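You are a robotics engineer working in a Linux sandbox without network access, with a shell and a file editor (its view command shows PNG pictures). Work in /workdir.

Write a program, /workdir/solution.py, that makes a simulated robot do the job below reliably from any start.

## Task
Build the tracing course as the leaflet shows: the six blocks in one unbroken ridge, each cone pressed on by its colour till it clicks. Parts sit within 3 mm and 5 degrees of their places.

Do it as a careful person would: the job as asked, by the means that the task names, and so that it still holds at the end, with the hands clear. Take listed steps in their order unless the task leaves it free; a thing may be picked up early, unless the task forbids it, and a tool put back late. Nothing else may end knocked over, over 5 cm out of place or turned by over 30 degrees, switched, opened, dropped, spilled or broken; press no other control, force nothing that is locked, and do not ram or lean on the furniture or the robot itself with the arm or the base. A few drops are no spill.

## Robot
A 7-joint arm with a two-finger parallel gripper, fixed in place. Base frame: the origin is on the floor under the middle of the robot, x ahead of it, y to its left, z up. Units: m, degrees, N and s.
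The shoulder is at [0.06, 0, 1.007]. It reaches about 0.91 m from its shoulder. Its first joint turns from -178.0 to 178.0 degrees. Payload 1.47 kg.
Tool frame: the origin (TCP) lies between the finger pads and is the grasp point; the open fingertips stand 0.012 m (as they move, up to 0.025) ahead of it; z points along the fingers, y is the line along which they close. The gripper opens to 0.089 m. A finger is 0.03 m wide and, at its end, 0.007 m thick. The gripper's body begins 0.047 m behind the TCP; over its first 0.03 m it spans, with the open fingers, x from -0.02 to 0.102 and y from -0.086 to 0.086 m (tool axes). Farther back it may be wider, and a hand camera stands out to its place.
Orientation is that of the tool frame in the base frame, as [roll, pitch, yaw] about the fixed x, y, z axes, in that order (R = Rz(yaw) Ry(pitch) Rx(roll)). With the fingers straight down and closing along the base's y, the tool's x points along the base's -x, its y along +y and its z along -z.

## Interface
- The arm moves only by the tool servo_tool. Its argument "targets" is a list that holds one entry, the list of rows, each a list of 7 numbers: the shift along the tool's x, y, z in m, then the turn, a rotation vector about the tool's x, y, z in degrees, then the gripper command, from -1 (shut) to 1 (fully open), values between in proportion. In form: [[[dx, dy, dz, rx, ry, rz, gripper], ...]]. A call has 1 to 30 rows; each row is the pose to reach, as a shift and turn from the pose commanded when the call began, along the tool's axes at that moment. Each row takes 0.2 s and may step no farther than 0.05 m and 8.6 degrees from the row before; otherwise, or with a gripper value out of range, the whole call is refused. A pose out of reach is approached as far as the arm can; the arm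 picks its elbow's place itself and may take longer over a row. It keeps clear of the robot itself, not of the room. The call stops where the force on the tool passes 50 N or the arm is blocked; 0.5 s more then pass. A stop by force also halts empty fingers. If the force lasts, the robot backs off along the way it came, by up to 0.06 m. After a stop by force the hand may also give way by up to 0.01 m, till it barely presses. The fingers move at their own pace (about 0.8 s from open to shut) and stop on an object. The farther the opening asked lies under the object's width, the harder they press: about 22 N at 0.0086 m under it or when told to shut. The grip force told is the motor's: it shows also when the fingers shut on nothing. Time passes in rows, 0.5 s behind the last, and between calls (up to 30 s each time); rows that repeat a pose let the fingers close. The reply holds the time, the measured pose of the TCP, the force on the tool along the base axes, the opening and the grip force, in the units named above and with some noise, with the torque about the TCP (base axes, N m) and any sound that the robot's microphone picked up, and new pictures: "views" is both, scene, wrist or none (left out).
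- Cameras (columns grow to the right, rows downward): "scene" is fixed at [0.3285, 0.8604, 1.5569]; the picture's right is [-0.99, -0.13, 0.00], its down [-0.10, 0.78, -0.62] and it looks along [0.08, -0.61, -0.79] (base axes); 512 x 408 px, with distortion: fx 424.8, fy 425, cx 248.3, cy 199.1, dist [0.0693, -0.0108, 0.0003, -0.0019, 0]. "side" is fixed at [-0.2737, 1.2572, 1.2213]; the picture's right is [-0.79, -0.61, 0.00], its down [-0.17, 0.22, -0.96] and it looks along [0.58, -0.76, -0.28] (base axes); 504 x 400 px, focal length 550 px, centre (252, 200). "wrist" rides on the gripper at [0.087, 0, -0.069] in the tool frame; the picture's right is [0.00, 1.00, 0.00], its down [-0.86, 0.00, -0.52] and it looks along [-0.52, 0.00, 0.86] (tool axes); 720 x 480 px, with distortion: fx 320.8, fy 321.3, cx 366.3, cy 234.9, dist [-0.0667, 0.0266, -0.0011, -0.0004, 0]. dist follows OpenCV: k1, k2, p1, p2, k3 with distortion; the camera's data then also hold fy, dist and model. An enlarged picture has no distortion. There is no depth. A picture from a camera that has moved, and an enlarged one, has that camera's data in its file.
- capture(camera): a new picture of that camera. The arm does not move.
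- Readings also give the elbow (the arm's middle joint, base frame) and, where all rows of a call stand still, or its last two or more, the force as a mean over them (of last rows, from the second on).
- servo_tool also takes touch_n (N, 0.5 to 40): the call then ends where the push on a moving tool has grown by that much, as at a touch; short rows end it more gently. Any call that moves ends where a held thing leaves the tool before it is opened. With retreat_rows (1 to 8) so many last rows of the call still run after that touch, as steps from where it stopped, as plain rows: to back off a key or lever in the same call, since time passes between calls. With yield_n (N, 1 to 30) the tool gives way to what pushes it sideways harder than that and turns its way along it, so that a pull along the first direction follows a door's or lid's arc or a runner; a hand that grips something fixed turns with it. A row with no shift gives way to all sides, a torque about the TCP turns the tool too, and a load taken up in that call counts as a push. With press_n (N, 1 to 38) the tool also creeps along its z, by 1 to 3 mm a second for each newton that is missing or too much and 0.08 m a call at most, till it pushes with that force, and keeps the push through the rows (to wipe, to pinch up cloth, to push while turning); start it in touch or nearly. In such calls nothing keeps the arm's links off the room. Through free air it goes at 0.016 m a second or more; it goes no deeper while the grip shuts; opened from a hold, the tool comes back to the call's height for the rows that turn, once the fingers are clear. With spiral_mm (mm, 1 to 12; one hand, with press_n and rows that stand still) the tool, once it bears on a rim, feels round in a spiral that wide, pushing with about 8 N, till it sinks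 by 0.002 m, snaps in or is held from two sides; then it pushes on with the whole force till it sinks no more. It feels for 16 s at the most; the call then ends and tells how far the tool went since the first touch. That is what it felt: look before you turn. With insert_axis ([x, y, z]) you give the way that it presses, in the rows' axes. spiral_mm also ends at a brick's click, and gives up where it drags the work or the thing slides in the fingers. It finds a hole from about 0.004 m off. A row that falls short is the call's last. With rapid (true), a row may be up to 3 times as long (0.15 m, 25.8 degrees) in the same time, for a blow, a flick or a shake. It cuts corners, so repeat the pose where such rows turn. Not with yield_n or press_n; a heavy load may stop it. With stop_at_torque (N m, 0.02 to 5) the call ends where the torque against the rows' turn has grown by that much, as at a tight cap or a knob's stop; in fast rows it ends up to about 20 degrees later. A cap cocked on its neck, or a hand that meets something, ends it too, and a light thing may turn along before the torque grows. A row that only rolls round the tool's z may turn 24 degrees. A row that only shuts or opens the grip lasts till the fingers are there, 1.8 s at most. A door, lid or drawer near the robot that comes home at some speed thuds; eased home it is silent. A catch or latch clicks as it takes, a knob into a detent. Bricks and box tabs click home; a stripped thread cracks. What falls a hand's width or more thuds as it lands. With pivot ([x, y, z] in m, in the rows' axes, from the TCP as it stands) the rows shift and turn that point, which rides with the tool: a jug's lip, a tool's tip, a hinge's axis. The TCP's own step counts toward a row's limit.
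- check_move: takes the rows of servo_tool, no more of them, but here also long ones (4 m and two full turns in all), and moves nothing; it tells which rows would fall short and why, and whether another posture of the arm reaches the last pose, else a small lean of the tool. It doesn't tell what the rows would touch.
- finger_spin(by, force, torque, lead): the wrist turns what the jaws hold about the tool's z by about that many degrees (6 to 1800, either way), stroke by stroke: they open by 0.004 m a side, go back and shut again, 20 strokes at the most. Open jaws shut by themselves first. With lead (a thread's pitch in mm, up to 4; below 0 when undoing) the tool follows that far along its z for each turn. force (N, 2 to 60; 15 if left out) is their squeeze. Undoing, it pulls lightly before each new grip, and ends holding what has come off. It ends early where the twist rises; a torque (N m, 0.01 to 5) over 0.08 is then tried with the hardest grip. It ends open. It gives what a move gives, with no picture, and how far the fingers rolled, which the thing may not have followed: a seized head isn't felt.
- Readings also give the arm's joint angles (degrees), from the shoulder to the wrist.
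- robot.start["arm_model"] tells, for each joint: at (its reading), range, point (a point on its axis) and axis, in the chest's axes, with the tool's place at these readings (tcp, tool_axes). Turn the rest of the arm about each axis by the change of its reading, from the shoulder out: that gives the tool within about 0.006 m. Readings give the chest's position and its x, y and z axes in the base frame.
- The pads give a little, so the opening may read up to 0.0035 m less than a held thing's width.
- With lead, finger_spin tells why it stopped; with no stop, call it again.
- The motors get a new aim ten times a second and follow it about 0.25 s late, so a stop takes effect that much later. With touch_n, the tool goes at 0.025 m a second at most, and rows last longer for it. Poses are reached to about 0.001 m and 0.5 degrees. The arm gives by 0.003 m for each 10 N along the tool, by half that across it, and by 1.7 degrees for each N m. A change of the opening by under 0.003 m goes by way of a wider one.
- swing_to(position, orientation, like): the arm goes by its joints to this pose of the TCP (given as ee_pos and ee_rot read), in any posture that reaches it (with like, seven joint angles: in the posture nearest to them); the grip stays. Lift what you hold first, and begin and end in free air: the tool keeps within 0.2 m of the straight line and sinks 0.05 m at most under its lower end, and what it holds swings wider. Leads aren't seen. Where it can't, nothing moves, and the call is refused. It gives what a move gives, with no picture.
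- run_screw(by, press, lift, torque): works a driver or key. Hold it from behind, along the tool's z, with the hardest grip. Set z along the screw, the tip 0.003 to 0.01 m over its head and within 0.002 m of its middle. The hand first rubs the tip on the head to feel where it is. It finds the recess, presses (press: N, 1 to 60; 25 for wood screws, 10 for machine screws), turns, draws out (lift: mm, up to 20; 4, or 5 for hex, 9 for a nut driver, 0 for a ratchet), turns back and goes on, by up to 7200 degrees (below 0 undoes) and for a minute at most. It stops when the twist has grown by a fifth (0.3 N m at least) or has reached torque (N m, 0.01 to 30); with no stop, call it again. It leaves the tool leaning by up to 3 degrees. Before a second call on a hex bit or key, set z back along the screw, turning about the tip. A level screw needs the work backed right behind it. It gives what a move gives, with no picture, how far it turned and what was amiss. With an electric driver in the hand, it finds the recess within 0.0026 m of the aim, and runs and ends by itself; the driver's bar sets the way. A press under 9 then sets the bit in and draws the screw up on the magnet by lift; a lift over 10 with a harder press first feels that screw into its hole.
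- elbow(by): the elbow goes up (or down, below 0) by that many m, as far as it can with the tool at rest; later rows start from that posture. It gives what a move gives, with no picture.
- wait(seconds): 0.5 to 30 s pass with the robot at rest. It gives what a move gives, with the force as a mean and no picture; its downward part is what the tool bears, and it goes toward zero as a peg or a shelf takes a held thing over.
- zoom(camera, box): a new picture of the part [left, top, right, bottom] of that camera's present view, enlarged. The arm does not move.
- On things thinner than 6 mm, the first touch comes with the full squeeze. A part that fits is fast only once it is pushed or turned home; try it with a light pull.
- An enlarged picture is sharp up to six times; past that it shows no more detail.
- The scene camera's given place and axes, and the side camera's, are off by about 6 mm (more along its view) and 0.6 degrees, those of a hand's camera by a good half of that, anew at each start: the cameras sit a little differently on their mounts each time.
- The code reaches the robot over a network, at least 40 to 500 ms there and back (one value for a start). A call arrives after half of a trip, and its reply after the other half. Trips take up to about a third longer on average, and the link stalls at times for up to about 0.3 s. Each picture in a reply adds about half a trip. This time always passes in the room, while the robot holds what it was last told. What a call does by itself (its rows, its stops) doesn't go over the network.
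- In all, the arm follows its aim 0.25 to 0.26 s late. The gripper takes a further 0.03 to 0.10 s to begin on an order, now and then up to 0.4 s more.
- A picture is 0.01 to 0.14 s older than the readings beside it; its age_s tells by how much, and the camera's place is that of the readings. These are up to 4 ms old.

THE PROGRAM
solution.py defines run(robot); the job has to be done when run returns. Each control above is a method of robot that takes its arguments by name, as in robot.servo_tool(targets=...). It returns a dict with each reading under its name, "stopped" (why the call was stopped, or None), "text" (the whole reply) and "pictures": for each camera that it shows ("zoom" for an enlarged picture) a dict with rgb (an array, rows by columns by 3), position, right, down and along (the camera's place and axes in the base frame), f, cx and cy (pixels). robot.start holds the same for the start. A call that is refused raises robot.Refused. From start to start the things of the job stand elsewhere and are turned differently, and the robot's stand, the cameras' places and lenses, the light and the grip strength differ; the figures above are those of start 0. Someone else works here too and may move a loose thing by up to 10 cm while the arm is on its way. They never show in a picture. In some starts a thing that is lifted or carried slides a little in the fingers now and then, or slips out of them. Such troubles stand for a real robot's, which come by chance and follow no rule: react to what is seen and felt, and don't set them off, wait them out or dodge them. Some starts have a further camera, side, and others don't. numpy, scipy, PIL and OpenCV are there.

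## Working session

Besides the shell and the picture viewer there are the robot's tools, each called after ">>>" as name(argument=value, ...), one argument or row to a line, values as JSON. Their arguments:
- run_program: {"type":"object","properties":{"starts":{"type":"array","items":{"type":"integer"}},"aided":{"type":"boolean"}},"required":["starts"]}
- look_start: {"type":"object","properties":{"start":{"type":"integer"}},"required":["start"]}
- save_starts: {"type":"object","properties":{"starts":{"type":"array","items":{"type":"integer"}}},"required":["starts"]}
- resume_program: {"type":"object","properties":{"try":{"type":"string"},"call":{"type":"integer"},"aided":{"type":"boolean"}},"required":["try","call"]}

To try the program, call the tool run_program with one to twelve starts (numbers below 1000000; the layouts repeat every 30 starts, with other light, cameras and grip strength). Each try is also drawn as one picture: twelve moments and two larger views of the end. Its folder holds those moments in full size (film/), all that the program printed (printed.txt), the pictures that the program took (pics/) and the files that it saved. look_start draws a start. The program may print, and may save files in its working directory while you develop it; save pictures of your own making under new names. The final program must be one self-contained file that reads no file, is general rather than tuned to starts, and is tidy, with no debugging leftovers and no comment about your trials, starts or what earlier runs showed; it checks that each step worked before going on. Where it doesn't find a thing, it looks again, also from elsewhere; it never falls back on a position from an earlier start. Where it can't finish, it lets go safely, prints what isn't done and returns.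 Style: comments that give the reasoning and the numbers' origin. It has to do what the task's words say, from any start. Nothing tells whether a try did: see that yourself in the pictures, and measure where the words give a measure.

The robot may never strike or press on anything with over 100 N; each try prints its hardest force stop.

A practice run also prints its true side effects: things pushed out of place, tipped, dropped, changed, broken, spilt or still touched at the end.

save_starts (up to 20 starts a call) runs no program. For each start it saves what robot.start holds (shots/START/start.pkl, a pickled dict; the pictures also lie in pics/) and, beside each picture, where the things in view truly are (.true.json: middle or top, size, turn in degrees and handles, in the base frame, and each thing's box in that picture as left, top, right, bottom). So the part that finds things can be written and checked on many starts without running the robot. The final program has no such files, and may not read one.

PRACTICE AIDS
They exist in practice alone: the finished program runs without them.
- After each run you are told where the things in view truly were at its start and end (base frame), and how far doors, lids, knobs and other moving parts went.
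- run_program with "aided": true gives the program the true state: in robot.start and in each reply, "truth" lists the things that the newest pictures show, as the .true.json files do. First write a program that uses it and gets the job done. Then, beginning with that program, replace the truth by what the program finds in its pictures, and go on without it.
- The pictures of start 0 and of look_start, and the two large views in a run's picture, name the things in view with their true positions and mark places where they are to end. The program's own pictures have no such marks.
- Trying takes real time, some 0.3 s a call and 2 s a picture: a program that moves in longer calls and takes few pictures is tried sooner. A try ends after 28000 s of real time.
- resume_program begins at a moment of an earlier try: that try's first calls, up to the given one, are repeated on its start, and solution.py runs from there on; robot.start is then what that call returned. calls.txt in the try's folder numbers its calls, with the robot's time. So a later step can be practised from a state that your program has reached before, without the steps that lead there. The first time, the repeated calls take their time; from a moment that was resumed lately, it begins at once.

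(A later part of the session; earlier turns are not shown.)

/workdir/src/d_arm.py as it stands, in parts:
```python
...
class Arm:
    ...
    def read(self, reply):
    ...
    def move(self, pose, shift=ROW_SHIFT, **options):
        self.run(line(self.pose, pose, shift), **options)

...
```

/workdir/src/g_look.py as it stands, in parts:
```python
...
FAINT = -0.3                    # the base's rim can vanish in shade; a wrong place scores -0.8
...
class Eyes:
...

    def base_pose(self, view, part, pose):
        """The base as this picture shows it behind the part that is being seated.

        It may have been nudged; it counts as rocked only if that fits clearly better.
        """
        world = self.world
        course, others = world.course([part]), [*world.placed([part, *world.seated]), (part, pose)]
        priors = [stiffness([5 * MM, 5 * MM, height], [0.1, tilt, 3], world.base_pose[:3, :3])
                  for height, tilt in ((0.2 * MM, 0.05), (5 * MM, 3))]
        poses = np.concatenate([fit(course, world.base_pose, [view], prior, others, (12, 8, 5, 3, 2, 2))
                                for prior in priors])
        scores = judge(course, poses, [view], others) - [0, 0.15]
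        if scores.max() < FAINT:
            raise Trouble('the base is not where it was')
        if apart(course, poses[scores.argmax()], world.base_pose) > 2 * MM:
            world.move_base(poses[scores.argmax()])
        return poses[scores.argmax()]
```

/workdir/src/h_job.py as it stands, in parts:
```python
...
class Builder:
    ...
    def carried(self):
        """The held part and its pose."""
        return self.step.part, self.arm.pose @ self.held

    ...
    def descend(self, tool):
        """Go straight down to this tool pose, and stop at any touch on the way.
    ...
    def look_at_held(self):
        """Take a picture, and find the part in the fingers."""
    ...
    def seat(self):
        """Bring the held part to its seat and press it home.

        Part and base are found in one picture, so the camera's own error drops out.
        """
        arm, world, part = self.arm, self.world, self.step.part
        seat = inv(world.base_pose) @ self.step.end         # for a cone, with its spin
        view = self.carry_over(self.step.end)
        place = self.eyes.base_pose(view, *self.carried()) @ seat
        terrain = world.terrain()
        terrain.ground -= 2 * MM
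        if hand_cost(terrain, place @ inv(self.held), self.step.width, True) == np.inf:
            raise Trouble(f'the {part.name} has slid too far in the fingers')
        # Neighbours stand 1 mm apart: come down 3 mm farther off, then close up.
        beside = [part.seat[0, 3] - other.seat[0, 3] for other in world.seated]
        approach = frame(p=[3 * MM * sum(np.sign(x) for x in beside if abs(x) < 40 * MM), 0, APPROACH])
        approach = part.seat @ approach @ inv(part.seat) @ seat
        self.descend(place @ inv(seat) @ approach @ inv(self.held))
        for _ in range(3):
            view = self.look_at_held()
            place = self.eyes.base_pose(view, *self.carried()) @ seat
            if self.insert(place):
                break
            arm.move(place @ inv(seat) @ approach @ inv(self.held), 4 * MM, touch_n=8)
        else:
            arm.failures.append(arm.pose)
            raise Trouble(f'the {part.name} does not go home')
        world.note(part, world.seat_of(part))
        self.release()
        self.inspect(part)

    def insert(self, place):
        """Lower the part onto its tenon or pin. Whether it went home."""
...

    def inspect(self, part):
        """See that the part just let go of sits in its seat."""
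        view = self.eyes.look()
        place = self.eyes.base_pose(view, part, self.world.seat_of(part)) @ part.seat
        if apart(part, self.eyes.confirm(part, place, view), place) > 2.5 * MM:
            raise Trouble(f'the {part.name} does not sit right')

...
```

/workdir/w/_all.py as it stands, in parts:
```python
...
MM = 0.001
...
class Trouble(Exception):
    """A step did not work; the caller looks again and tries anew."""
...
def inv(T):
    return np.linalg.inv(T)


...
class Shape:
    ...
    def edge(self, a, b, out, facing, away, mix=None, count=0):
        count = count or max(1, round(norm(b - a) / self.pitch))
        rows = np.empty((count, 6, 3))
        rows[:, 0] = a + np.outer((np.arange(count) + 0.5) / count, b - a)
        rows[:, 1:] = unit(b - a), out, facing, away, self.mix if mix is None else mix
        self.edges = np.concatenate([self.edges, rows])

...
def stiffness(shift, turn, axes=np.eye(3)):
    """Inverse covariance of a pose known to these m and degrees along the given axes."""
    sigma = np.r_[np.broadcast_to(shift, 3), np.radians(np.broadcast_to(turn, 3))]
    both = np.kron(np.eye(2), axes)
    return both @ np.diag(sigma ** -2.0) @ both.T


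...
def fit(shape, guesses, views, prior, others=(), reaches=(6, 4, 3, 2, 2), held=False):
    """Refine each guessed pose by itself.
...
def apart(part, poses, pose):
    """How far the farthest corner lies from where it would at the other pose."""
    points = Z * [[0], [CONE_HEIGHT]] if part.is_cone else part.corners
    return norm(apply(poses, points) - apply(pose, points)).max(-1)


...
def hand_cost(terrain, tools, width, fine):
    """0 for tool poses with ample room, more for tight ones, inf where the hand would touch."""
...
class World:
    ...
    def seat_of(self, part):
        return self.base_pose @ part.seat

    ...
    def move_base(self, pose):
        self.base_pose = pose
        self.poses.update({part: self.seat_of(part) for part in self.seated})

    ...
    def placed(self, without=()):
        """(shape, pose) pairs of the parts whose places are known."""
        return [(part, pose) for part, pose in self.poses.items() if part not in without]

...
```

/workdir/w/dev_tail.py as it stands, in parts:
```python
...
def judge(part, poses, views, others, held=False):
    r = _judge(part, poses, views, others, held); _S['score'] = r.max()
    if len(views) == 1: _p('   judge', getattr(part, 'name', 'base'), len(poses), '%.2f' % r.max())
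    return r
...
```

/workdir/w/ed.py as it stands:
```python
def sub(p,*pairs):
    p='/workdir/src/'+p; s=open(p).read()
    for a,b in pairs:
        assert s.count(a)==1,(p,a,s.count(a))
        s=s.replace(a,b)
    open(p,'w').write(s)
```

View /workdir/w/m.png

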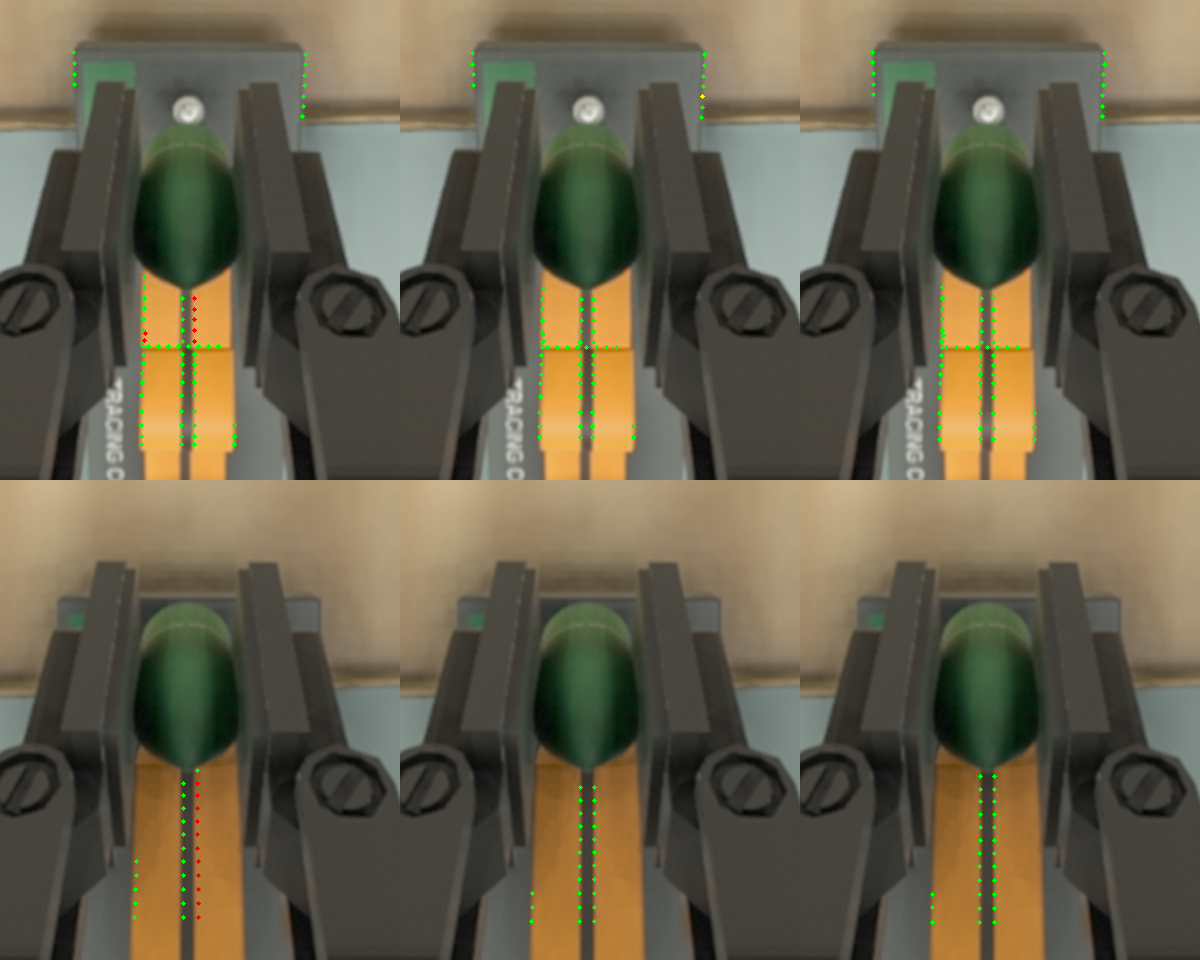

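```bash
cd /workdir && cat src/b_shapes.py
```

```text
# ---------------------------------------------------------------- shapes

# Mixes of white-balanced R, G, B that are high on a thing and low on what is
# beside it, so that its outline is the steepest fall of that mix.
ORANGE, GREEN, RED = (1, 0, -1.6), (-1.3, 2, -0.9), (1, -1.3, 0)
BLUE, PAPER, BRIGHT = (-1, 0, 1), (-0.3, 0, 1), (0.33, 0.34, 0.33)
RIDGE = (1, 0, 0)               # the orange beside the black line
ANY = (0, 0, 0)                 # any change of colour counts


class Shape:
    """A rigid thing as the cameras and the hand meet it.

    edges: rows of point, tangent, outward direction, a normal that must face the
    camera, a normal that must face away, and the colour mix of that edge.
    pieces: convex parts, as corner lists and as planes, for hiding and for heights.
    stripes: like edges, for the black line on a block.
    line: points and normals along the middle of that line.
    """
    is_cone = False

    def __init__(self, mix=ANY, pitch=2.5 * MM):
        self.mix, self.pitch = mix, pitch
        self.edges = self.stripes = np.zeros((0, 6, 3))
        self.line = np.zeros((0, 2, 3))
        self.pieces, self.planes = [], []

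    def edge(self, a, b, out, facing, away, mix=None, count=0):
        count = count or max(1, round(norm(b - a) / self.pitch))
        rows = np.empty((count, 6, 3))
        rows[:, 0] = a + np.outer((np.arange(count) + 0.5) / count, b - a)
        rows[:, 1:] = unit(b - a), out, facing, away, self.mix if mix is None else mix
        self.edges = np.concatenate([self.edges, rows])

    def outline(self, rings):
        """Silhouette edges of the solid whose cross-sections are these polygons."""
        rings = np.asarray(rings, float)
        levels, k = rings.shape[:2]
        points = rings.reshape(-1, 3)
        faces = [list(range(k))[::-1], list(range(k * (levels - 1), k * levels))]
        for i, j in itertools.product(range(levels - 1), range(k)):
            faces.append([i * k + j, i * k + (j + 1) % k,
                          (i + 1) * k + (j + 1) % k, (i + 1) * k + j])
        areas = [np.cross(points[f], np.roll(points[f], -1, 0)).sum(0) for f in faces]
        sense = np.sign(sum(a @ points[f[0]] for a, f in zip(areas, faces)))
        normal = {pair: sense * unit(a) for a, f in zip(areas, faces)
                  for pair in zip(f, f[1:] + f[:1])}
        for (i, j), n in normal.items():
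            m = normal[j, i]
            if sense * np.cross(n, m) @ (points[j] - points[i]) > 0:      # convex edge
                self.edge(points[i], points[j], n + m, n, m)

    def marking(self, corners, mix):
        """Edges of a flat polygon that faces up and stands out in this mix."""
        for a, b in zip(corners, np.roll(corners, -1, 0)):
            self.edge(a, b, (a + b) / 2 - corners.mean(0), Z, -Z, mix)

    def piece(self, corners):
        corners = np.asarray(corners, float).reshape(-1, 3)
        self.pieces.append(corners)
        self.planes.append(np.unique(ConvexHull(corners).equations.round(6), axis=0))

    @cached_property
    def corners(self):
        points = np.concatenate(self.pieces)
        return points[ConvexHull(points).vertices]


def rectangle(length, width, z=0.0, x=0.0, y=0.0):
    signs = np.array([[-1, -1, 0], [1, -1, 0], [1, 1, 0], [-1, 1, 0]])
    return signs * [length / 2, width / 2, 0] + [x, y, z]


def circle(radius, z=0.0, x=0.0, count=20):
    a = np.arange(count) * 2 * np.pi / count
    return np.c_[x + radius * np.cos(a), radius * np.sin(a), np.full(count, z)]


# All sizes below were measured on enlarged pictures of the kit. A part's frame has
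# its origin in the middle of its underside and its x along the row, green to red.
BLOCK_LENGTH, BLOCK_WIDTH, LINE_WIDTH = 34 * MM, 22 * MM, 3 * MM
CONE_RADIUS, CONE_SHOULDER, CONE_HEIGHT = 9.4 * MM, 29.5 * MM, 44 * MM
TENON_X, PIN_X = (np.arange(6) - 2.5) * 35 * MM, 123 * MM
TENON_HEIGHT = 9 * MM           # the pins' too
BASE_LENGTH, BASE_WIDTH, BASE_THICK, BASE_FEET = 276 * MM, 64 * MM, 10 * MM, 2 * MM
BOARD_LENGTH, BOARD_WIDTH, BOARD_THICK = 330 * MM, 310 * MM, 12 * MM
LEAFLET_WIDTH, LEAFLET_HEIGHT = 420 * MM, 260 * MM
LEAFLET_LEAN, LEAFLET_DEPTH = 139 * MM, 190 * MM


@dataclass
class Hold:
    """Where two pads can meet a part."""
    axis: np.ndarray        # along which they close
    width: float
    cells: np.ndarray       # what the two opposite faces share, in 2 mm cells midway between
    ample: int              # so many cells under the pads hold it well
    least: int              # and so many just do
    cost: float = 0.0


class Part(Shape):
    """A block or cone, with its seat in the base's frame."""

    def __init__(self, name, colour, mix, seat_x):
        super().__init__(mix)
        self.name, self.colour = name, colour
        self.seat = frame(p=seat_x * X)
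        self.is_cone = colour != 'orange'
        self.pinches = []           # holds that will do for moving it aside only


def stable_sides(part):
    """The normals of those sides of its hull that the part's centre lies over."""
    sides = []
    hull = ConvexHull(part.corners)
    for plane, (a, b, c) in zip(hull.equations, part.corners[hull.simplices]):
        shares = np.linalg.solve(np.c_[b - a, c - a, plane[:3]], part.centre - a)[:2]
        stable = shares.min() > -0.03 and shares.sum() < 1.03
        if stable and all(angle(plane[:3], other) > 15 for other in sides):
            sides.append(plane[:3])
    return sides


def rests(part, sides):
    """Poses that lay the part on each of these sides, its centre over the origin."""
    turns = [rot(180 * X) if side @ Z > 0.999 else swing(side, -Z) for side in sides]
    return np.array([frame(R, -(R @ part.centre) * [1, 1, 0] - Z * (part.corners @ R[2]).min())
                     for R in turns])


def make_block(name, seat_x, u, heights):
    """A block whose ridge has these heights (mm) at the shares u of its length."""
    part = Part(name + ' block', 'orange', ORANGE, seat_x)
    ridge = np.c_[(np.array(u) - 0.5) * BLOCK_LENGTH, np.zeros(len(u)), np.array(heights) * MM]
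    side = Y * BLOCK_WIDTH / 2
    part.profile = np.concatenate([ridge, ridge[[-1, 0]] * [1, 1, 0]])
    part.line = []
    for a, b in zip(ridge, ridge[1:]):
        n = unit(np.cross(b - a, Y))
        for y in (Y * LINE_WIDTH / 2, -Y * LINE_WIDTH / 2):
            part.edge(a + y, b + y, -y, n, -n, RIDGE)
        count = max(1, round(norm(b - a) / (3 * MM)))
        part.line += [(a + (b - a) * (i + 0.5) / count, n) for i in range(count)]
    for end, inner, out in (ridge[0], ridge[1], -X), (ridge[-1], ridge[-2], X):
        # The line's ends are short, but they tell a held block's pitch: weigh them more.
        n = unit(np.cross(inner - end, Y)) * -out[0]
        part.edge(end - Y * MM / 2, end + Y * MM / 2, inner - end, n, -out, RIDGE, count=6)
    part.line, part.stripes, part.edges = np.array(part.line), part.edges, part.edges[:0]
    part.outline([part.profile - side, part.profile + side])
    slopes = np.diff(ridge[:, 2]) / np.diff(ridge[:, 0])
    cuts = [0, *(np.flatnonzero(np.diff(slopes) > 1e-6) + 1), len(u) - 1]      # at dents
    for i, j in zip(cuts, cuts[1:]):
        face = np.concatenate([ridge[i:j + 1], ridge[[i, j]] * [1, 1, 0]])
        part.piece([face - side, face + side])
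    inner = grid(np.arange(-16, 17, 2) * MM, [0], np.arange(1, 60, 2) * MM)
    inner = inner[inner[:, 2] < np.interp(inner[:, 0], ridge[:, 0], ridge[:, 2])]
    part.centre = inner.mean(0)
    ends = grid([0], np.arange(-10, 11, 2) * MM, np.arange(1, min(heights[0], heights[-1]), 2) * MM)
    part.holds = [Hold(Y, BLOCK_WIDTH, inner, 90, 19), Hold(X, BLOCK_LENGTH, ends, 90, 19)]
    part.spins = np.eye(4)[None]
    part.rests = rests(part, stable_sides(part))
    return part


def make_cone(colour, mix, seat_x):
    part = Part(colour + ' cone', colour, mix, seat_x)
    rings = [circle(CONE_RADIUS), circle(CONE_RADIUS, CONE_SHOULDER), circle(1.3 * MM, CONE_HEIGHT)]
    part.outline(rings)
    part.piece(rings)
    part.centre = Z * 18 * MM
    part.holds = [Hold(Y, 2 * CONE_RADIUS, grid([0], [0], np.arange(1, 30, 2) * MM), 11, 5)]
    # Tip to foot, for a cone that lies along a wall. Friction holds it even askew.
    for skew in (0, 10, 20):
        axis = rot(skew * X) @ Z
        ends = np.array([Z * CONE_HEIGHT, Y * CONE_RADIUS * (skew > 0)])
        midway = ends - np.outer((ends - ends.mean(0)) @ axis, axis)
        cells = (midway[:, None] + circle(3 * MM, count=8) @ rot(skew * X).T).reshape(-1, 3)
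        part.pinches.append(Hold(axis, (ends[0] - ends[1]) @ axis, cells, 16, 16, cost=1 + skew / 25))
    part.spins = flat(0, 0, 0, np.arange(0, 360, 30.0))     # turns that change nothing
    part.rests = rests(part, [-Z, X])
    return part


def make_parts():
    """The parts in the leaflet's order. Neighbours' ends are of equal height."""
    u = np.linspace(0, 1, 13)
    bulge, ripple = np.sin(np.pi * u), np.sin(2 * np.pi * u)
    ridges = [('ramp', [0, 1], [18, 34]),
              ('arch', u, 34 - 8 * u + 14.5 * bulge),
              ('step', [0, 0.42, 0.58, 1], [26, 26, 50, 50]),
              ('hollow', u, 50 - 8 * u - 15.5 * bulge),
              ('peak', [0, 0.34, 1], [42, 58, 30]),
              ('wave', u, 30 - 8 * u + 5.5 * ripple)]
    blocks = [make_block(name, x, shares, heights)
              for x, (name, shares, heights) in zip(TENON_X, ridges)]
    return blocks + [make_cone('green', GREEN, -PIN_X), make_cone('red', RED, PIN_X)]


def make_base():
    """Origin in the middle of the plate's top; the colour patches lie toward -y."""
    base = Shape(pitch=3 * MM)
    top = rectangle(BASE_LENGTH, BASE_WIDTH)
    base.piece([top, top - Z * BASE_THICK])
    rim = rectangle(BASE_LENGTH - 0.6 * MM, BASE_WIDTH - 0.6 * MM)      # its edges are rounded
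    for a, b in zip(rim, np.roll(rim, -1, 0)):
        out = unit(np.cross(b - a, Z))
        base.edge(a, b, out, Z, out)
        # A near edge counts only where the side below it shows broadly enough not
        # to blur with it.
        base.edge(a, b, out, Z, 0.5 * Z - out)
    for x in TENON_X:
        shoulder = rectangle(18 * MM, 10 * MM, 7.3 * MM, x)
        base.piece([shoulder, shoulder * [1, 1, 0], rectangle(15 * MM, 7 * MM, TENON_HEIGHT, x)])
        base.marking(shoulder, BRIGHT)
    base.pitch = 1.5 * MM           # the patches are the crispest edges: weigh them more
    for x, mix in ((-PIN_X, GREEN), (PIN_X, RED)):
        base.piece([circle(4 * MM, z, x, 8) for z in (0, TENON_HEIGHT)])
        base.marking(rectangle(22 * MM, 14 * MM, 0, x, -22 * MM), mix)
    return base


@lru_cache
def make_course(base, parts):
    """The base with these parts in their seats, as one shape."""
    course = Shape()
    for shape, shift in [(base, 0), *((part, part.seat[:3, 3]) for part in parts)]:
        edges, stripes = shape.edges.copy(), shape.stripes.copy()
        edges[:, 0] += shift
        stripes[:, 0] += shift
        if shape is not base:
            edges[abs(edges[:, 1, 1]) > 0.99, 5] = ANY      # behind a cross edge is more orange
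            stripes = stripes[abs(stripes[:, 1, 1]) < 0.5]  # and the line runs on
        course.edges = np.concatenate([course.edges, edges, stripes])
        for corners in shape.pieces:
            course.piece(corners + shift)
    return course


def make_patches():
    patches = Shape()
    for x in (-PIN_X, PIN_X):
        patches.piece([rectangle(24 * MM, 16 * MM, z, x, -22 * MM) for z in (0, MM)])
    return patches


def make_board():
    board = Shape(BLUE, 8 * MM)
    top = rectangle(BOARD_LENGTH, BOARD_WIDTH)
    board.piece([top, top - Z * BOARD_THICK])
    board.marking(rectangle(BOARD_LENGTH - 4 * MM, BOARD_WIDTH - 4 * MM), BLUE)    # inside a rim
    return board


def make_leaflet():
    """Origin in the middle of the sheet's lower edge; it leans back toward +y."""
    leaflet = Shape(PAPER, 8 * MM)
    left, right = np.outer([-1, 1], X * LEAFLET_WIDTH / 2) + Z * 5 * MM
    up = np.array([0, LEAFLET_LEAN, LEAFLET_HEIGHT])
    front = unit(np.cross(X, up))
    leaflet.edge(left, right, -up, front, -front)
    for corner in (left, right):    # higher up, the sides show against the white wall
        leaflet.edge(corner, corner + 0.4 * up, corner, front, -front)
    sheet = np.array([left, right, right + up, left + up])
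    leaflet.piece([*sheet, *(sheet[:2] + Y * LEAFLET_DEPTH)])       # with its prop
    return leaflet


# The hand in the tool frame, measured on side views of it.
FULL_GAP, PAD_WIDTH, PAD_LENGTH = 89 * MM, 30 * MM, 41 * MM


def finger_tip(gap):
    """How far the tips stand ahead of the TCP: they ride on links 55 mm long."""
    return np.sqrt(54.7 ** 2 - (gap / MM / 2 - 9.5) ** 2) * MM - 29.7 * MM


def hand_boxes(shut, wide):
    """Boxes (n, low/high, xyz) round the hand as its gap goes from shut to wide.

    The first FINGER_BOXES are the pads and their backings.
    """
    a, b = shut / 2 / MM, wide / 2 / MM
    back, tip = finger_tip(wide) / MM, finger_tip(shut) / MM
    finger = [[(-15, a, back - 41), (15, b + 7, tip)],
              [(-8.5, a + 6, back - 45), (8.5, b + 13, tip - 9)],
              [(-15, a + 1, -55), (15, b + 18, tip - 42)],          # knuckle
              [(-9, a + 10, back - 68), (9, b + 32, tip - 52)],     # outer link
              [(-7, a + 25, -95), (7, b + 51, tip - 66)]]
    boxes = []
    for (x0, y0, z0), (x1, y1, z1) in finger:
        boxes += [[(x0, y0, z0), (x1, y1, z1)], [(x0, -y1, z0), (x1, -y0, z1)]]
    boxes += [[(-28, -52, -90), (28, 52, -47)],                     # body
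              [(-39, -54, -200), (39, 54, -90)],
              [(-56, -18, -124), (-30, 18, -82)],                   # box on its back
              [(30, -8, -134), (90, 8, -92)],                       # camera stalk
              [(74, -18, -106), (112, 18, -68)]]                    # camera
    return np.array(boxes) * MM


FINGER_BOXES = 4


def box_corners(boxes):
    return np.array([grid(*box.T) for box in boxes])


def make_hand(gap):
    """The fingers and the body's front, as far as they hide things from the camera."""
    hand = Shape()
    for corners in box_corners(hand_boxes(gap, gap)[:-4]):
        hand.piece(corners)
    return hand
```

```bash
cd /workdir/w && export OMP_NUM_THREADS=1 OPENBLAS_NUM_THREADS=1 && cat > e1.py <<'E'
from ed import sub
s=open('/workdir/src/g_look.py').read()
old=s[s.index('    def base_pose(self, view, part, pose):'):]
new='''    def base_pose(self, view, part, pose, guess):
        """The base as this picture shows it behind the part that is being seated.

        It may have been nudged, or rocked over the board's edge. But a close picture
        may show no cross edge at all, so a move counts only if it fits better, and
        the more so the longer it is.
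        """
        world = self.world
        course, others = world.course([part]), [*world.placed([part, *world.seated]), (part, pose)]
        near, far = (4, 3, 2, 2), (12, 8, 5, 3, 2, 2)
        unmoved = stiffness([MM, MM, 0.2 * MM], [0.1, 0.05, 0.5], guess[:3, :3])
        pushed = stiffness([5 * MM, 5 * MM, 0.2 * MM], [0.1, 0.05, 3], guess[:3, :3])
        rocked = stiffness(5 * MM, [0.1, 3, 3], guess[:3, :3])
        poses = np.concatenate([fit(course, guess, [view], prior, others, reaches)
                                for prior, reaches in ((unmoved, near), (pushed, far), (rocked, far))])
        scores = judge(course, poses, [view], others) - [0, 0, 0.15]
        if scores.max() < FAINT:
            raise Trouble('the base is not where it was')
        seats = poses @ part.seat
        found = poses[np.argmax(scores - apart(part, seats, seats[0]) / (50 * MM))]
        if apart(course, found, world.base_pose) > 2 * MM:
            world.move_base(found)
        return found
'''
sub('g_look.py',(old,new))
sub('h_job.py',
("""        place = self.eyes.base_pose(view, *self.carried()) @ seat
        terrain = world.terrain()
        terrain.ground -= 2 * MM
        if hand_cost(terrain, place @ inv(self.held),""","""        base = self.eyes.base_pose(view, *self.carried(), world.base_pose)
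        terrain = world.terrain()
        terrain.ground -= 2 * MM
        if hand_cost(terrain, base @ seat @ inv(self.held),"""),
("""        self.descend(place @ inv(seat) @ approach @ inv(self.held))
        for _ in range(3):
            view = self.look_at_held()
            place = self.eyes.base_pose(view, *self.carried()) @ seat
            if self.insert(place):
                break
            arm.move(place @ inv(seat) @ approach @ inv(self.held), 4 * MM, touch_n=8)
""","""        self.descend(base @ approach @ inv(self.held))
        for _ in range(3):
            view = self.look_at_held()
            base = self.eyes.base_pose(view, *self.carried(), base)
            if self.insert(base @ seat):
                break
            arm.move(base @ approach @ inv(self.held), 4 * MM, touch_n=8)
"""),
("""        self.inspect(part)
""","""        self.inspect(part, base)
"""),
("""    def inspect(self, part):""","""    def inspect(self, part, base):"""),
("""self.eyes.base_pose(view, part, self.world.seat_of(part)) @ part.seat""","""self.eyes.base_pose(view, part, base @ part.seat, base) @ part.seat"""))
E
python3 e1.py; sed -i 's/lambda r, s, view, part, pose: _p(.   base., (inv(s.world.base_pose) @ r)\[:3, 3\] \* 1e3, rotvec((inv(s.world.base_pose) @ r)\[:3, :3\]))/lambda r, s, view, part, pose, g: _p("   base", (inv(g @ part.seat) @ r @ part.seat)[:3, 3] * 1e3, rotvec((inv(g) @ r)[:3, :3]))/' dev_tail.py; grep -n "base_pose'" dev_tail.py; cat ../src/d_arm.py
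```

```text
52:_wrap(Eyes, 'base_pose', lambda r, s, view, part, pose, g: _p("   base", (inv(g @ part.seat) @ r @ part.seat)[:3, 3] * 1e3, rotvec((inv(g) @ r)[:3, :3])))


# ---------------------------------------------------------------- the arm

ROW_SHIFT, ROW_TURN, CALL_ROWS = 0.04, 8.0, 30      # a little under the rows' limits


class Arm:
    """Kinematics from the robot's own model, and moves in base coordinates."""

    def __init__(self, robot, listener):
        self.robot, self.listener = robot, listener
        model = robot.start['arm_model']
        chest = frame(np.transpose(robot.start['chest axes']), robot.start['chest position'])
        self.rest = np.array(model['at'])
        self.points = apply(chest, np.array(model['point']))
        self.axes = unit(np.array(model['axis']) @ chest[:3, :3].T)
        self.tcp = chest @ frame(np.transpose(model['tool_axes']), model['tcp'])
        self.low, self.high = np.transpose(model['range']) + [[4], [-4]]
        self.low[3] = 33            # the elbow is straight at 23: keep 2.5 mm of reach in hand
        self.shoulder = self.points[0]
        # The wrist is where the tool's axis passes nearest to the sixth joint.
        self.wrist_back = (self.tcp[:3, 3] - self.points[5]) @ self.tcp[:3, 2]
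        wrist = self.tcp[:3, 3] - self.wrist_back * self.tcp[:3, 2]
        self.wrist_reach = norm(np.diff([self.shoulder, self.points[3], self.points[5], wrist], axis=0)).sum()
        self.grip = 1.0
        self.failures = []          # tool poses not to be planned for again
        self.read(robot.start)

    def read(self, reply):
        R = Rotation.from_euler('xyz', reply['ee_rot'], degrees=True).as_matrix()
        self.pose = frame(R, reply['ee_pos'])
        self.joints = np.array(reply['joint angles'], float)
        self.gap = reply['finger_gap']
        self.stopped = reply['stopped']
        for sound in re.findall(r'\w+', reply.get('heard') or ''):
            self.listener(sound)

    def chain(self, joints):
        """For postures (n, 7): each joint's place and axis, and the tool's pose."""
        turns = rot(self.axes * (joints - self.rest)[..., None])
        links = frame(turns, self.points - np.einsum('njab,jb->nja', turns, self.points))
        for i in range(1, 7):
            links[:, i] = links[:, i - 1] @ links[:, i]
        R = links[..., :3, :3]
        return (np.einsum('njab,jb->nja', R, self.points) + links[..., :3, 3],
                np.einsum('njab,jb->nja', R, self.axes), links[:, 6] @ self.tcp)

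    def solve(self, poses, joints=None, steps=30):
        """Postures that reach the poses (n, 4, 4), and whether they do.

        From given postures the joints move as little as they can, as the robot's own
        do. Otherwise it takes the usual posture: the arm in the upright plane through
        the wrist, and the last joint wherever it falls.
        """
        free = joints is None
        if free:
            out = poses[:, :3, 3] - 0.2 * poses[:, :3, 2] - self.shoulder
            joints = np.tile([0.0, 20, 0, 100, 0, 55, 0], (len(poses), 1))
            joints[:, 0] = np.degrees(np.arctan2(out[:, 1], out[:, 0]))
            tool = self.chain(joints)[2][:, :3, :3]
            rest = np.swapaxes(swing(tool[..., 2], poses[:, :3, 2]) @ tool, 1, 2) @ poses[:, :3, :3]
            joints[:, 6] = np.degrees(np.arctan2(rest[:, 1, 0], rest[:, 0, 0]))
        weight = np.array([1, 1, 1, 0.3, 0.3, 0.3])             # 1 rad counts as 0.3 m
        for step in range(steps + 1):
            points, axes, tool = self.chain(joints)
            turn = rotvec(poses[:, :3, :3] @ np.swapaxes(tool[:, :3, :3], 1, 2))
            error = np.c_[poses[:, :3, 3] - tool[:, :3, 3], np.radians(turn)] * weight
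            if step == steps:
                return joints, norm(error) < 1.5 * MM
            J = np.concatenate([np.cross(axes, tool[:, None, :3, 3] - points), axes], 2) * weight
            # The spare freedom keeps the elbow up and the forearm unrolled; a joint
            # at its end leaves the work to the others.
            wish = np.radians(joints) * [0, 0, -0.2, 0, -0.05, 0, 0] * (free and step < steps - 4)
            push = np.einsum('njk,nk->nj', J, error)
            J[((joints <= self.low) & (push < 0)) | ((joints >= self.high) & (push > 0))] = 0
            rest = error - np.einsum('njk,nj->nk', J, wish)
            gram = np.swapaxes(J, 1, 2) @ J + 2e-4 * np.eye(6)
            change = np.degrees(wish + (J @ np.linalg.solve(gram, rest[..., None]))[..., 0])
            joints = joints + change / np.maximum(1, abs(change).max(1, keepdims=True) / 20)
            if free and step < steps // 2:
                joints[:, 6] = (joints[:, 6] + 180) % 360 - 180
            joints = np.clip(joints, self.low, self.high)

    def strain(self, joints):
        """From 0 up to 1 as a posture nears a joint's limit, or a straight wrist."""
        spare = np.minimum(joints - self.low, self.high - joints).min(-1)
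        return np.clip(1 - np.minimum(spare / 12, abs(joints[:, 5]) / 25), 0, 1)

    def follow(self, path, joints):
        """Postures along a path of near poses, or None if the arm cannot follow it."""
        postures = []
        for pose in path:
            found, reached = self.solve(pose[None], joints[None], steps=6)
            if not reached[0] or abs(found[0] - joints).max() > 40:
                return None
            joints = found[0]
            postures.append(joints)
        return np.array(postures)

    def rows(self, path):
        steps = inv(self.pose) @ np.asarray(path)
        turns = rotvec(steps[:, :3, :3])
        for before, turn in zip(turns, turns[1:]):      # carry on past half a turn
            if norm(turn - before) > 180:
                turn -= 360 * unit(turn)
        return np.c_[steps[:, :3, 3], turns, np.full(len(steps), self.grip)]

    def can_follow(self, path):
        """The robot's own verdict on reach and on clashes with itself."""
        picks = np.unique(np.linspace(0, len(path) - 1, 24).round().astype(int))
        reply = self.robot.check_move(targets=[self.rows(path)[picks].tolist()])
        return 'would fall short' not in reply

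    def failed_at(self, tools):
        """Which tool poses are much like one that has failed before."""
        alike = np.zeros(len(tools), bool)
        for failure in self.failures:
            miss = departure(tools, failure)
            alike |= (norm(miss[:, :3]) < 15 * MM) & (norm(miss[:, 3:]) < np.radians(8))
        return alike

    def call(self, rows, **options):
        """A stop is expected only of a call that feels its way, as the options ask."""
        self.read(self.robot.servo_tool(targets=[np.asarray(rows).tolist()], **options))
        if self.stopped and not options:
            raise Trouble(self.stopped)

    def run(self, path, **options):
        """Go through near poses and settle; ends early, with .stopped set, at a touch.

        Rows count from the commanded pose, which in free air is the measured one.
        """
        path = [*path, path[-1]]
        while path:
            rows = self.rows(path[:CALL_ROWS])
            # Far from the call's first pose, rotation vectors overstate a row's turn.
            late = (norm(rows[1:, 3:6]) > 170) | (norm(np.diff(rows[:, 3:6], axis=0)) > 8.5)
            count = 1 + np.argmax([*late, True])
            self.call(rows[:count], **options)
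            path = [] if self.stopped else path[count:]

    def move(self, pose, shift=ROW_SHIFT, **options):
        self.run(line(self.pose, pose, shift), **options)

    def rise(self, pose):
        """Go up to this pose, unless it is as good as reached."""
        if pose[2, 3] > self.pose[2, 3] + 3 * MM:
            self.move(pose, 20 * MM)

    def stay(self, rows, **options):
        """Rows that stand still: unlike a move, they add no error to the pose."""
        self.call([[0, 0, 0, 0, 0, 0, self.grip]] * rows, **options)

    def set_gap(self, gap):
        grip = float(np.clip(2 * gap / FULL_GAP - 1, -1, 1))
        if grip != self.grip:
            self.grip = grip
            self.stay(2)

    def lift_elbow(self):
        """Rows let the elbow wander to one side; this puts it back on top."""
        if abs(self.joints[2]) > 25:
            with suppress(self.robot.Refused):
                self.read(self.robot.elbow(by=0.3))

    def swing_to(self, pose):
        """Go by the joints to the usual posture for this pose, if the robot finds a way."""
        angles = Rotation.from_matrix(pose[:3, :3]).as_euler('xyz', degrees=True)
        with suppress(self.robot.Refused):
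            self.read(self.robot.swing_to(position=pose[:3, 3].tolist(), orientation=angles.tolist(),
                                          like=self.solve(pose[None])[0][0].tolist()))


def line(a, b, shift=ROW_SHIFT):
    """Poses from a (left out) to b, a row apart."""
    turn, way = rotvec(b[:3, :3] @ a[:3, :3].T), b[:3, 3] - a[:3, 3]
    count = int(max(norm(way) / shift, norm(turn) / ROW_TURN)) + 1
    shares = np.arange(1, count + 1)[:, None] / count
    return frame(rot(shares * turn) @ a[:3, :3], a[:3, 3] + shares * way)
```

```bash
cd /workdir && cat src/e_plan.py
```

```text
# ---------------------------------------------------------------- room for the hand

OPENING = 10 * MM       # the fingers open this much wider than the part
TRAVEL = 100 * MM       # height over the bench for crossing it: the built peak stands 82 mm
OVER_ALL = 290 * MM     # and for passing over the leaflet, 265 mm tall
TIGHT, NEAR, EASY, WIDE, CARRY = 2, 4, 6, 14, 'carry'       # margins, mm
NO_LOAD = np.zeros((0, 3))          # a load is the corners of a held part in the tool frame


class Terrain:
    """The height of everything on the bench in 1 mm cells, widened by each margin.

    What is over it is free, and stays free on any way straight up.
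    """
    HALF, UNIT = 1000, 0.1 * MM

    def __init__(self, things, bench, shoulder):
        self.ground = bench
        heights = np.zeros((2 * self.HALF,) * 2, np.int16)
        for shape, pose in things:
            for corners, planes in zip(shape.pieces, shape.planes):
                cells = self.cells(apply(pose, corners))
                (i0, j0), (i1, j1) = cells.min(0), cells.max(0) + 1
                normals = planes[:, :3] @ pose[:3, :3].T + 1e-7 * Z
                xy = (grid(range(i0, i1), range(j0, j1)) - self.HALF) * MM - pose[:2, 3]
                z = pose[2, 3] - (xy @ normals[:, :2].T + planes[:, 3]) / normals[:, 2]
                top, bottom = z[:, normals[:, 2] > 0].min(1), z[:, normals[:, 2] < 0].max(1)
                top = np.where(top >= bottom, top - bench, 0).reshape(i1 - i0, j1 - j0)
                heights[i0:i1, j0:j1] = np.maximum(heights[i0:i1, j0:j1], np.rint(top / self.UNIT))
        # The robot's own column, 75 mm in radius.
        cv2.circle(heights, self.cells(shoulder)[::-1].tolist(), 75, (shoulder[2] - bench) / self.UNIT, -1)
        self.maps = {m: cv2.dilate(heights, cv2.getStructuringElement(cv2.MORPH_ELLIPSE, (2 * m + 1,) * 2))
                     for m in (TIGHT, NEAR, EASY, WIDE)}
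        # A carried part can slide 35 mm out of the pads and still be held: under it,
        # all that stands higher than the board counts up to 15 mm taller.
        board, extra = round(BOARD_THICK / self.UNIT), round(15 * MM / self.UNIT)
        self.maps[CARRY] = self.maps[WIDE] + np.clip(self.maps[WIDE] - board, 0, extra)

    def cells(self, points):
        return np.clip(np.rint(points[..., :2] / MM).astype(int) + self.HALF, 0, 2 * self.HALF - 1)

    def room(self, points, margin):
        """How high the lowest of the points (..., n, 3) is over the widened heights."""
        cells = self.cells(points)
        heights = self.maps[margin][cells[..., 0], cells[..., 1]] * self.UNIT
        return (points[..., 2] - heights).min(-1) - self.ground


class Level:
    """Stands in for the terrain where a part would lie on open ground."""

    @staticmethod
    def room(points, margin):
        return points[..., 2].min(-1)


def box_net(boxes, pitch, edges_only):
    """Points on the boxes' faces, or on their edges alone."""
    nets = []
    for low, high in boxes:
        net = grid(*[np.linspace(a, b, int(np.ceil((b - a) / pitch)) + 1) for a, b in zip(low, high)])
        nets.append(net[np.sum((net == low) | (net == high), 1) > edges_only])
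    return np.concatenate(nets)


@lru_cache
def hand_points(width, fine):
    """Points on the fingers and on the rest of the hand, from open to shut on this width."""
    boxes = hand_boxes(width, width + OPENING)
    if fine:
        return box_net(boxes[:FINGER_BOXES], 3.5 * MM, False), box_net(boxes[FINGER_BOXES:], 9 * MM, False)
    return box_net(boxes[:2], 15 * MM, True), box_corners(boxes[2:]).reshape(-1, 3)


def hand_cost(terrain, tools, width, fine):
    """0 for tool poses with ample room, more for tight ones, inf where the hand would touch."""
    fingers, body = (apply(tools, points) for points in hand_points(width, fine))
    fits = (terrain.room(fingers, TIGHT) > 2.5 * MM) & (terrain.room(body, EASY) > 6 * MM)
    cost = (np.clip(1 - terrain.room(fingers, NEAR) / (6 * MM), 0, 1)
            + np.clip(1 - terrain.room(body, WIDE) / (15 * MM), 0, 1))
    return np.where(fits, cost, np.inf)


def arm_clear(arm, terrain, joints):
    """Whether the wrist and forearm, as balls 65 mm in radius, keep off the terrain."""
    points, _, tool = arm.chain(joints)
    middles = [tool[:, :3, 3] - back * tool[:, :3, 2] for back in (0.21, 0.25)]
    middles += [points[:, 5] + share * (points[:, 3] - points[:, 5]) for share in (0, 0.15, 0.3)]
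    ball = 65 * MM * unit(grid([-1, 0, 1], [-1, 0, 1], [-1, 0]))
    return terrain.room((np.stack(middles, 1)[:, :, None] + ball).reshape(len(joints), -1, 3), WIDE) > 0


def lack(tools, floor, load, terrain):
    """How much higher hand and load must be to clear the floor, and any terrain by 20 mm."""
    points = apply(tools, np.concatenate([*hand_points(BLOCK_LENGTH, True), load]))
    under = floor - points[..., 2].min(-1)
    return np.maximum(under, 20 * MM - terrain.room(points, CARRY)) if terrain else under


def way_up(tool):
    """Up in the plane of the pads, so that a leaning part stays between them; 1 in z."""
    closing = tool[:3, 1]
    up = Z - closing * np.clip(closing[2], -0.5, 0.5)
    return up / up[2]


def raised(tool, floor, load=NO_LOAD, terrain=None):
    """The tool pose moved up till it lacks no height."""
    for _ in range(2):
        tool = shifted(tool, way_up(tool) * max(0, lack(tool, floor, load, terrain)))
    return tool


def crossing(arm, terrain, goal, floor, load, straight):
    """The way to the goal as evenly turning joints would take it, lifted over all things.

    If straight, the load keeps to a line as seen from above, and so stays over the bench.
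    """
    target = arm.solve(goal[None])[0][0]
    poses = arm.chain(np.linspace(arm.joints, target, int(abs(target - arm.joints).max()) + 3))[2]
    poses[0], poses[-1] = arm.pose, goal
    if straight:
        middles = apply(poses, load)[..., :2].mean(1)
        poses[:, :2, 3] += np.linspace(middles[0], middles[-1], len(poses)) - middles
    rise = lack(poses, floor, load, terrain).clip(-np.inf if len(load) else 0)
    rise[[0, -1]] = 0
    # Climb at 45 degrees, to be up 15 mm ahead of need: rows cut corners. A turn
    # counts by the fingers' own way, 30 mm from their middle.
    steps = departure(poses[1:], poses[:-1])
    gone = np.cumsum([0, *(norm(steps[:, :2]) + 30 * MM * norm(steps[:, 3:]))])
    heights = (poses[:, 2, 3] + rise - (abs(gone - gone[:, None]) - 15 * MM).clip(0)).max(1)
    if not len(load):
        heights = poses[:, 2, 3] + ndimage.maximum_filter1d(rise, 5)
    poses[1:-1, 2, 3] = heights[1:-1]
    path, shift = [arm.pose], ROW_SHIFT / 2 if len(load) else ROW_SHIFT
    for pose, after in zip(poses[1:], [*poses[2:], None]):      # keep as few as rows can span
        if after is None or len(line(path[-1], after, shift)) > 1:
            path += list(line(path[-1], pose, shift))
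    return np.array(path[1:])


def travel(arm, world, goal, load=NO_LOAD):
    """Bring the hand to over the goal, in a posture that can go down to it.

    A load goes no higher than the things under it need: a part that falls far can
    bounce off the bench. So the posture is put in order while the hand is empty.
    """
    is_empty = not len(load)
    terrain, floor = world.terrain(), world.floor() if is_empty else world.bench
    start, hover = (raised(tool, floor, load, None if is_empty else terrain) for tool in (arm.pose, goal))
    descent = line(hover, goal, 20 * MM)

    def try_way(end, then=(), twist=np.inf, straight=False):
        way = crossing(arm, terrain, end, floor, load, straight)
        postures = arm.follow([*way, *then], arm.joints)
        if (postures is None or abs(postures[len(way) - 1, 2]) > twist
                or not arm_clear(arm, terrain, postures).all() or not arm.can_follow([*way, *then])):
            return False
        arm.run(way)
        if is_empty:
            arm.lift_elbow()
        return abs(arm.joints[2]) < twist

    arm.rise(start)
    if is_empty:
        arm.lift_elbow()
        # With its third joint past 90 degrees, the upper arm is on the way to turning over.
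        if try_way(hover, descent, twist=85):
            return
    elif try_way(hover, descent, straight=True) or try_way(hover, descent):
        return
    # A swing high over the bench untwists the arm. At 0.47 m out the upper arm stands
    # upright, so the hand hardly moves in it.
    out = unit((goal[:3, 3] - arm.shoulder) * [1, 1, 0])
    home = frame(np.c_[out, np.cross(out, Z), -Z], [*(arm.shoulder + 0.47 * out)[:2], world.bench + 0.4])
    if not try_way(home):
        arm.rise(raised(arm.pose, world.bench + OVER_ALL + 50 * MM, load))      # a swing may sink by 50 mm
    arm.lift_elbow()
    arm.swing_to(home)
    if not try_way(hover, descent):
        arm.failures.append(goal)
        raise Trouble('the arm finds no way there')


# ---------------------------------------------------------------- choosing grasps

REGRASP = 2.5           # the cost of setting a part down and taking it anew


class Grasps:
    """All ways to hold a part: the tool's pose in its frame, the width, and a cost."""

    def __init__(self, part, with_pinches):
        poses, widths, costs = [], [], []
        holds = part.holds + part.pinches * with_pinches
        for hold, side, tilt in itertools.product(holds, (1, -1), range(0, 360, 10)):
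            if part.is_cone and side < 0 and not hold.axis[2]:      # its spins cover that
                continue
            z = rot(tilt * hold.axis) @ (X if hold.axis[2] else -Z)
            R = np.c_[np.cross(side * hold.axis, z), side * hold.axis, z]
            x, y, depth = (hold.cells @ R).T
            # The middle of the pads' ends, across and along the fingers. The part
            # stays 6 mm short of the palm.
            tip = finger_tip(hold.width)
            deepest = min((part.corners @ z).min() + tip + 41 * MM, depth.max() + 14 * MM)
            ends = grid((x.min() + x.max()) / 2 + np.arange(-18, 19, 2) * MM, y[:1],
                        np.arange(depth.min() + 5 * MM, deepest, 2 * MM))
            under = ((abs(x - ends[:, :1]) < PAD_WIDTH / 2 - MM) & (depth < ends[:, 2:] - MM)
                     & (depth > ends[:, 2:] - PAD_LENGTH))
            count = under.sum(1)
            middle = under @ hold.cells / np.maximum(count, 1)[:, None]
            lopsided = norm(middle - part.centre) + abs(middle @ R[:, 0] - ends[:, 0])
            cost = (hold.cost + 2 * np.maximum(0, 1 - count / hold.ample)
                    + 0.5 * (1 - count / len(hold.cells)) + lopsided / (30 * MM))
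            good = count >= hold.least
            poses.append(frame(R, (ends[good] - Z * tip) @ R.T))
            widths.append(np.full(good.sum(), hold.width))
            costs.append(cost[good])
        self.poses, self.widths, self.costs = map(np.concatenate, (poses, widths, costs))


class Station:
    """A place for a part, and what it costs to hold it there, by spin and grasp.

    The costs begin as cheap lower bounds; check() makes some of them exact. With no
    arm, reach is not asked for.
    """

    def __init__(self, part, grasps, pose, terrain, arm=None, floor=0.0, is_seat=False):
        self.grasps, self.terrain, self.arm = grasps, terrain, arm
        self.lift = Z * (floor - apply(pose, part.corners)[:, 2].min())
        self.poses = pose @ (part.spins if arm else part.spins[:1])
        along = np.einsum('kab,nb->kna', self.poses[:, :3, :3], grasps.poses[:, :3, 2])
        tilt = angle(along, -Z)
        self.cost = np.where(tilt < 72, (tilt / (25 if is_seat else 50)) ** 2, np.inf)
        self.checked = np.full(len(grasps.costs), arm is None)
        if arm:
            wrist = apply(self.poses, grasps.poses[:, :3, 3]) - arm.wrist_back * along
            self.cost[norm(wrist - arm.shoulder) > arm.wrist_reach] = np.inf
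        if is_seat:
            # Best with the fingers closing across the row and the camera over its free end.
            axes = np.einsum('kb,nbc->knc', part.spins[:, 0, :3], grasps.poses[:, :3, :2])
            free_end = -1 if part.colour == 'green' else 1
            self.cost += 0.6 * abs(axes[..., 1]) + 0.2 * (1 - free_end * axes[..., 0]) + 0.3 * (tilt > 8)
        self.base_cost = self.cost.copy()
        self.rate(np.arange(len(grasps.costs)), False)

    def rate(self, indices, fine):
        for width in np.unique(self.grasps.widths[indices]):
            some = indices[self.grasps.widths[indices] == width]
            pairs = np.argwhere(np.isfinite(self.cost[:, some]))
            for batch in np.array_split(pairs, len(pairs) // (40 if fine else 1000) + 1):   # to spare memory
                spin, at = batch[:, 0], some[batch[:, 1]]
                tools = self.poses[spin] @ self.grasps.poses[at]
                cost = self.base_cost[spin, at] + hand_cost(self.terrain, tools, width, fine)
                self.cost[spin, at] = np.maximum(self.cost[spin, at], cost)

    def check(self, indices):
        indices = indices[~self.checked[indices]]
        self.checked[indices] = True
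        self.rate(indices, True)
        spin, at = np.nonzero(np.isfinite(self.cost[:, indices]))
        if len(at):
            tools = self.poses[spin] @ self.grasps.poses[indices[at]]
            # With 8 mm of reach to spare, for what a closer look will correct.
            farther = shifted(tools, 8 * MM * unit(tools[:, :3, 3] - self.arm.shoulder))
            joints, low = self.arm.solve(farther)
            lifted, high = self.arm.solve(shifted(farther, self.lift), joints, steps=8)
            good = (low & high & arm_clear(self.arm, self.terrain, joints)
                    & arm_clear(self.arm, self.terrain, lifted) & ~self.arm.failed_at(tools))
            self.cost[spin, indices[at]] += np.where(good, self.arm.strain(joints), np.inf)

    def pose_for(self, grasp):
        """The part's pose here, spun as suits that grasp best."""
        return self.poses[self.cost[:, grasp].argmin()]


def best_grasp(stations, extra=0.0, slack=0.25):
    """The grasp that suits all the stations best, to within slack, and its cost."""
    while True:
        total = stations[0].grasps.costs + extra + sum(s.cost.min(0) for s in stations)
        exact = np.all([s.checked for s in stations], 0)
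        best = np.where(exact, total, np.inf).argmin()
        cost = total[best] if exact[best] else np.inf
        hopeful = np.flatnonzero(~exact & (total < cost - slack))
        if not len(hopeful):
            return best, cost
        hopeful = hopeful[np.argsort(total[hopeful])]
        # The most hopeful, and a spread of the rest: near-equal grasps fail alike.
        batch = np.unique(np.r_[hopeful[:24], hopeful[::len(hopeful) // 24 + 1]])
        for station in stations:
            station.check(batch)
            batch = batch[np.isfinite(station.cost[:, batch].min(0))]


@dataclass
class Step:
    """Take a part from one pose to another with one grasp."""
    part: Part
    start: np.ndarray
    end: np.ndarray
    grasp: np.ndarray
    width: float
    is_seat: bool


class Planner:
    """Finds the next move of a part: to its seat, or to a spot where it lies better."""

    def __init__(self, world, arm, part, without=(), daring=False):
        self.world, self.arm, self.part = world, arm, part
        self.grasps = grasps_of(part, daring)
        self.terrain = world.terrain([part, *without])
        if daring:                  # the last resort: pinches, and 2 mm less clearance
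            self.terrain.ground -= 2 * MM
        self.here = self.station(world.poses[part])

    def station(self, pose, is_seat=False):
        return Station(self.part, self.grasps, pose, self.terrain, self.arm, self.world.floor(), is_seat)

    def step(self, there, grasp, is_seat=False):
        return Step(self.part, self.here.pose_for(grasp), there.pose_for(grasp),
                    self.grasps.poses[grasp], self.grasps.widths[grasp], is_seat)

    def parks(self, rest):
        for spot in self.world.free_spots(self.part):
            yield [self.station(flat(*spot, yaw) @ rest) for yaw in
                   ([0] if self.part.is_cone and rest[2, 2] > 0.9 else range(0, 360, 45))]

    def toward_seat(self):
        """The first step of the cheapest way to the seat, or None."""
        seat = self.station(self.world.seat_of(self.part), True)
        grasp, best = best_grasp([self.here, seat])
        step = self.step(seat, grasp, True) if best < np.inf else None
        if best < REGRASP + 1:
            return step
        # On open ground, what remains to do from each way to lie, and with each grasp.
        ideals = [Station(self.part, self.grasps, rest, Level) for rest in self.part.rests]
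        costs = np.array([ideal.cost[0] for ideal in ideals])
        to_go = np.array([best_grasp([seat, ideal])[1] for ideal in ideals])
        for _ in range(3):
            onward = (costs + to_go[:, None]).min(0) + REGRASP
            to_go = np.minimum(to_go, (costs + self.grasps.costs + onward).min(1))
        bounds = REGRASP + to_go + [best_grasp([self.here, ideal])[1] for ideal in ideals]
        for i in np.argsort(bounds):
            for parks in self.parks(self.part.rests[i]) if bounds[i] < best - 1.5 else ():
                for park in parks:
                    grasp, cost = best_grasp([self.here, park])
                    if cost + REGRASP + to_go[i] < best:
                        cost += REGRASP + min(best_grasp([park, seat])[1], best_grasp([park], onward)[1])
                        if cost < best:
                            best, step = cost, self.step(park, grasp)
                if best < bounds[i] + 1.5:
                    break
        return step

    def aside(self):
        """A step that sets the part down on a free spot the way it lies, or None."""
        rests = self.part.rests
        for parks in self.parks(rests[np.argmax(rests[:, 2, :3] @ self.here.poses[0, 2, :3])]):
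            for park in parks:
                grasp, cost = best_grasp([self.here, park])
                if cost < np.inf:
                    return self.step(park, grasp)
        return None


grasps_of = lru_cache(2)(Grasps)


def next_step(world, arm, part):
    """The next move for this part, or for a loose one that is in its way."""
    step = Planner(world, arm, part).toward_seat()
    places = np.array([world.poses[part], world.seat_of(part)])[:, :3, 3]
    distance = {other: norm(places - world.poses[other][:3, 3]).min()
                for other in world.loose() if other is not part and other in world.poses}
    near = sorted((other for other in distance if distance[other] < 0.12), key=distance.get)
    for movers in [[other] for other in near] + [near]:
        if not step and movers and Planner(world, arm, part, movers).toward_seat():
            step = Planner(world, arm, movers[0]).aside()
    step = step or Planner(world, arm, part, daring=True).aside()
    if not step:
        raise Trouble(f'no way found to take the {part.name} to its place')
    return step
```

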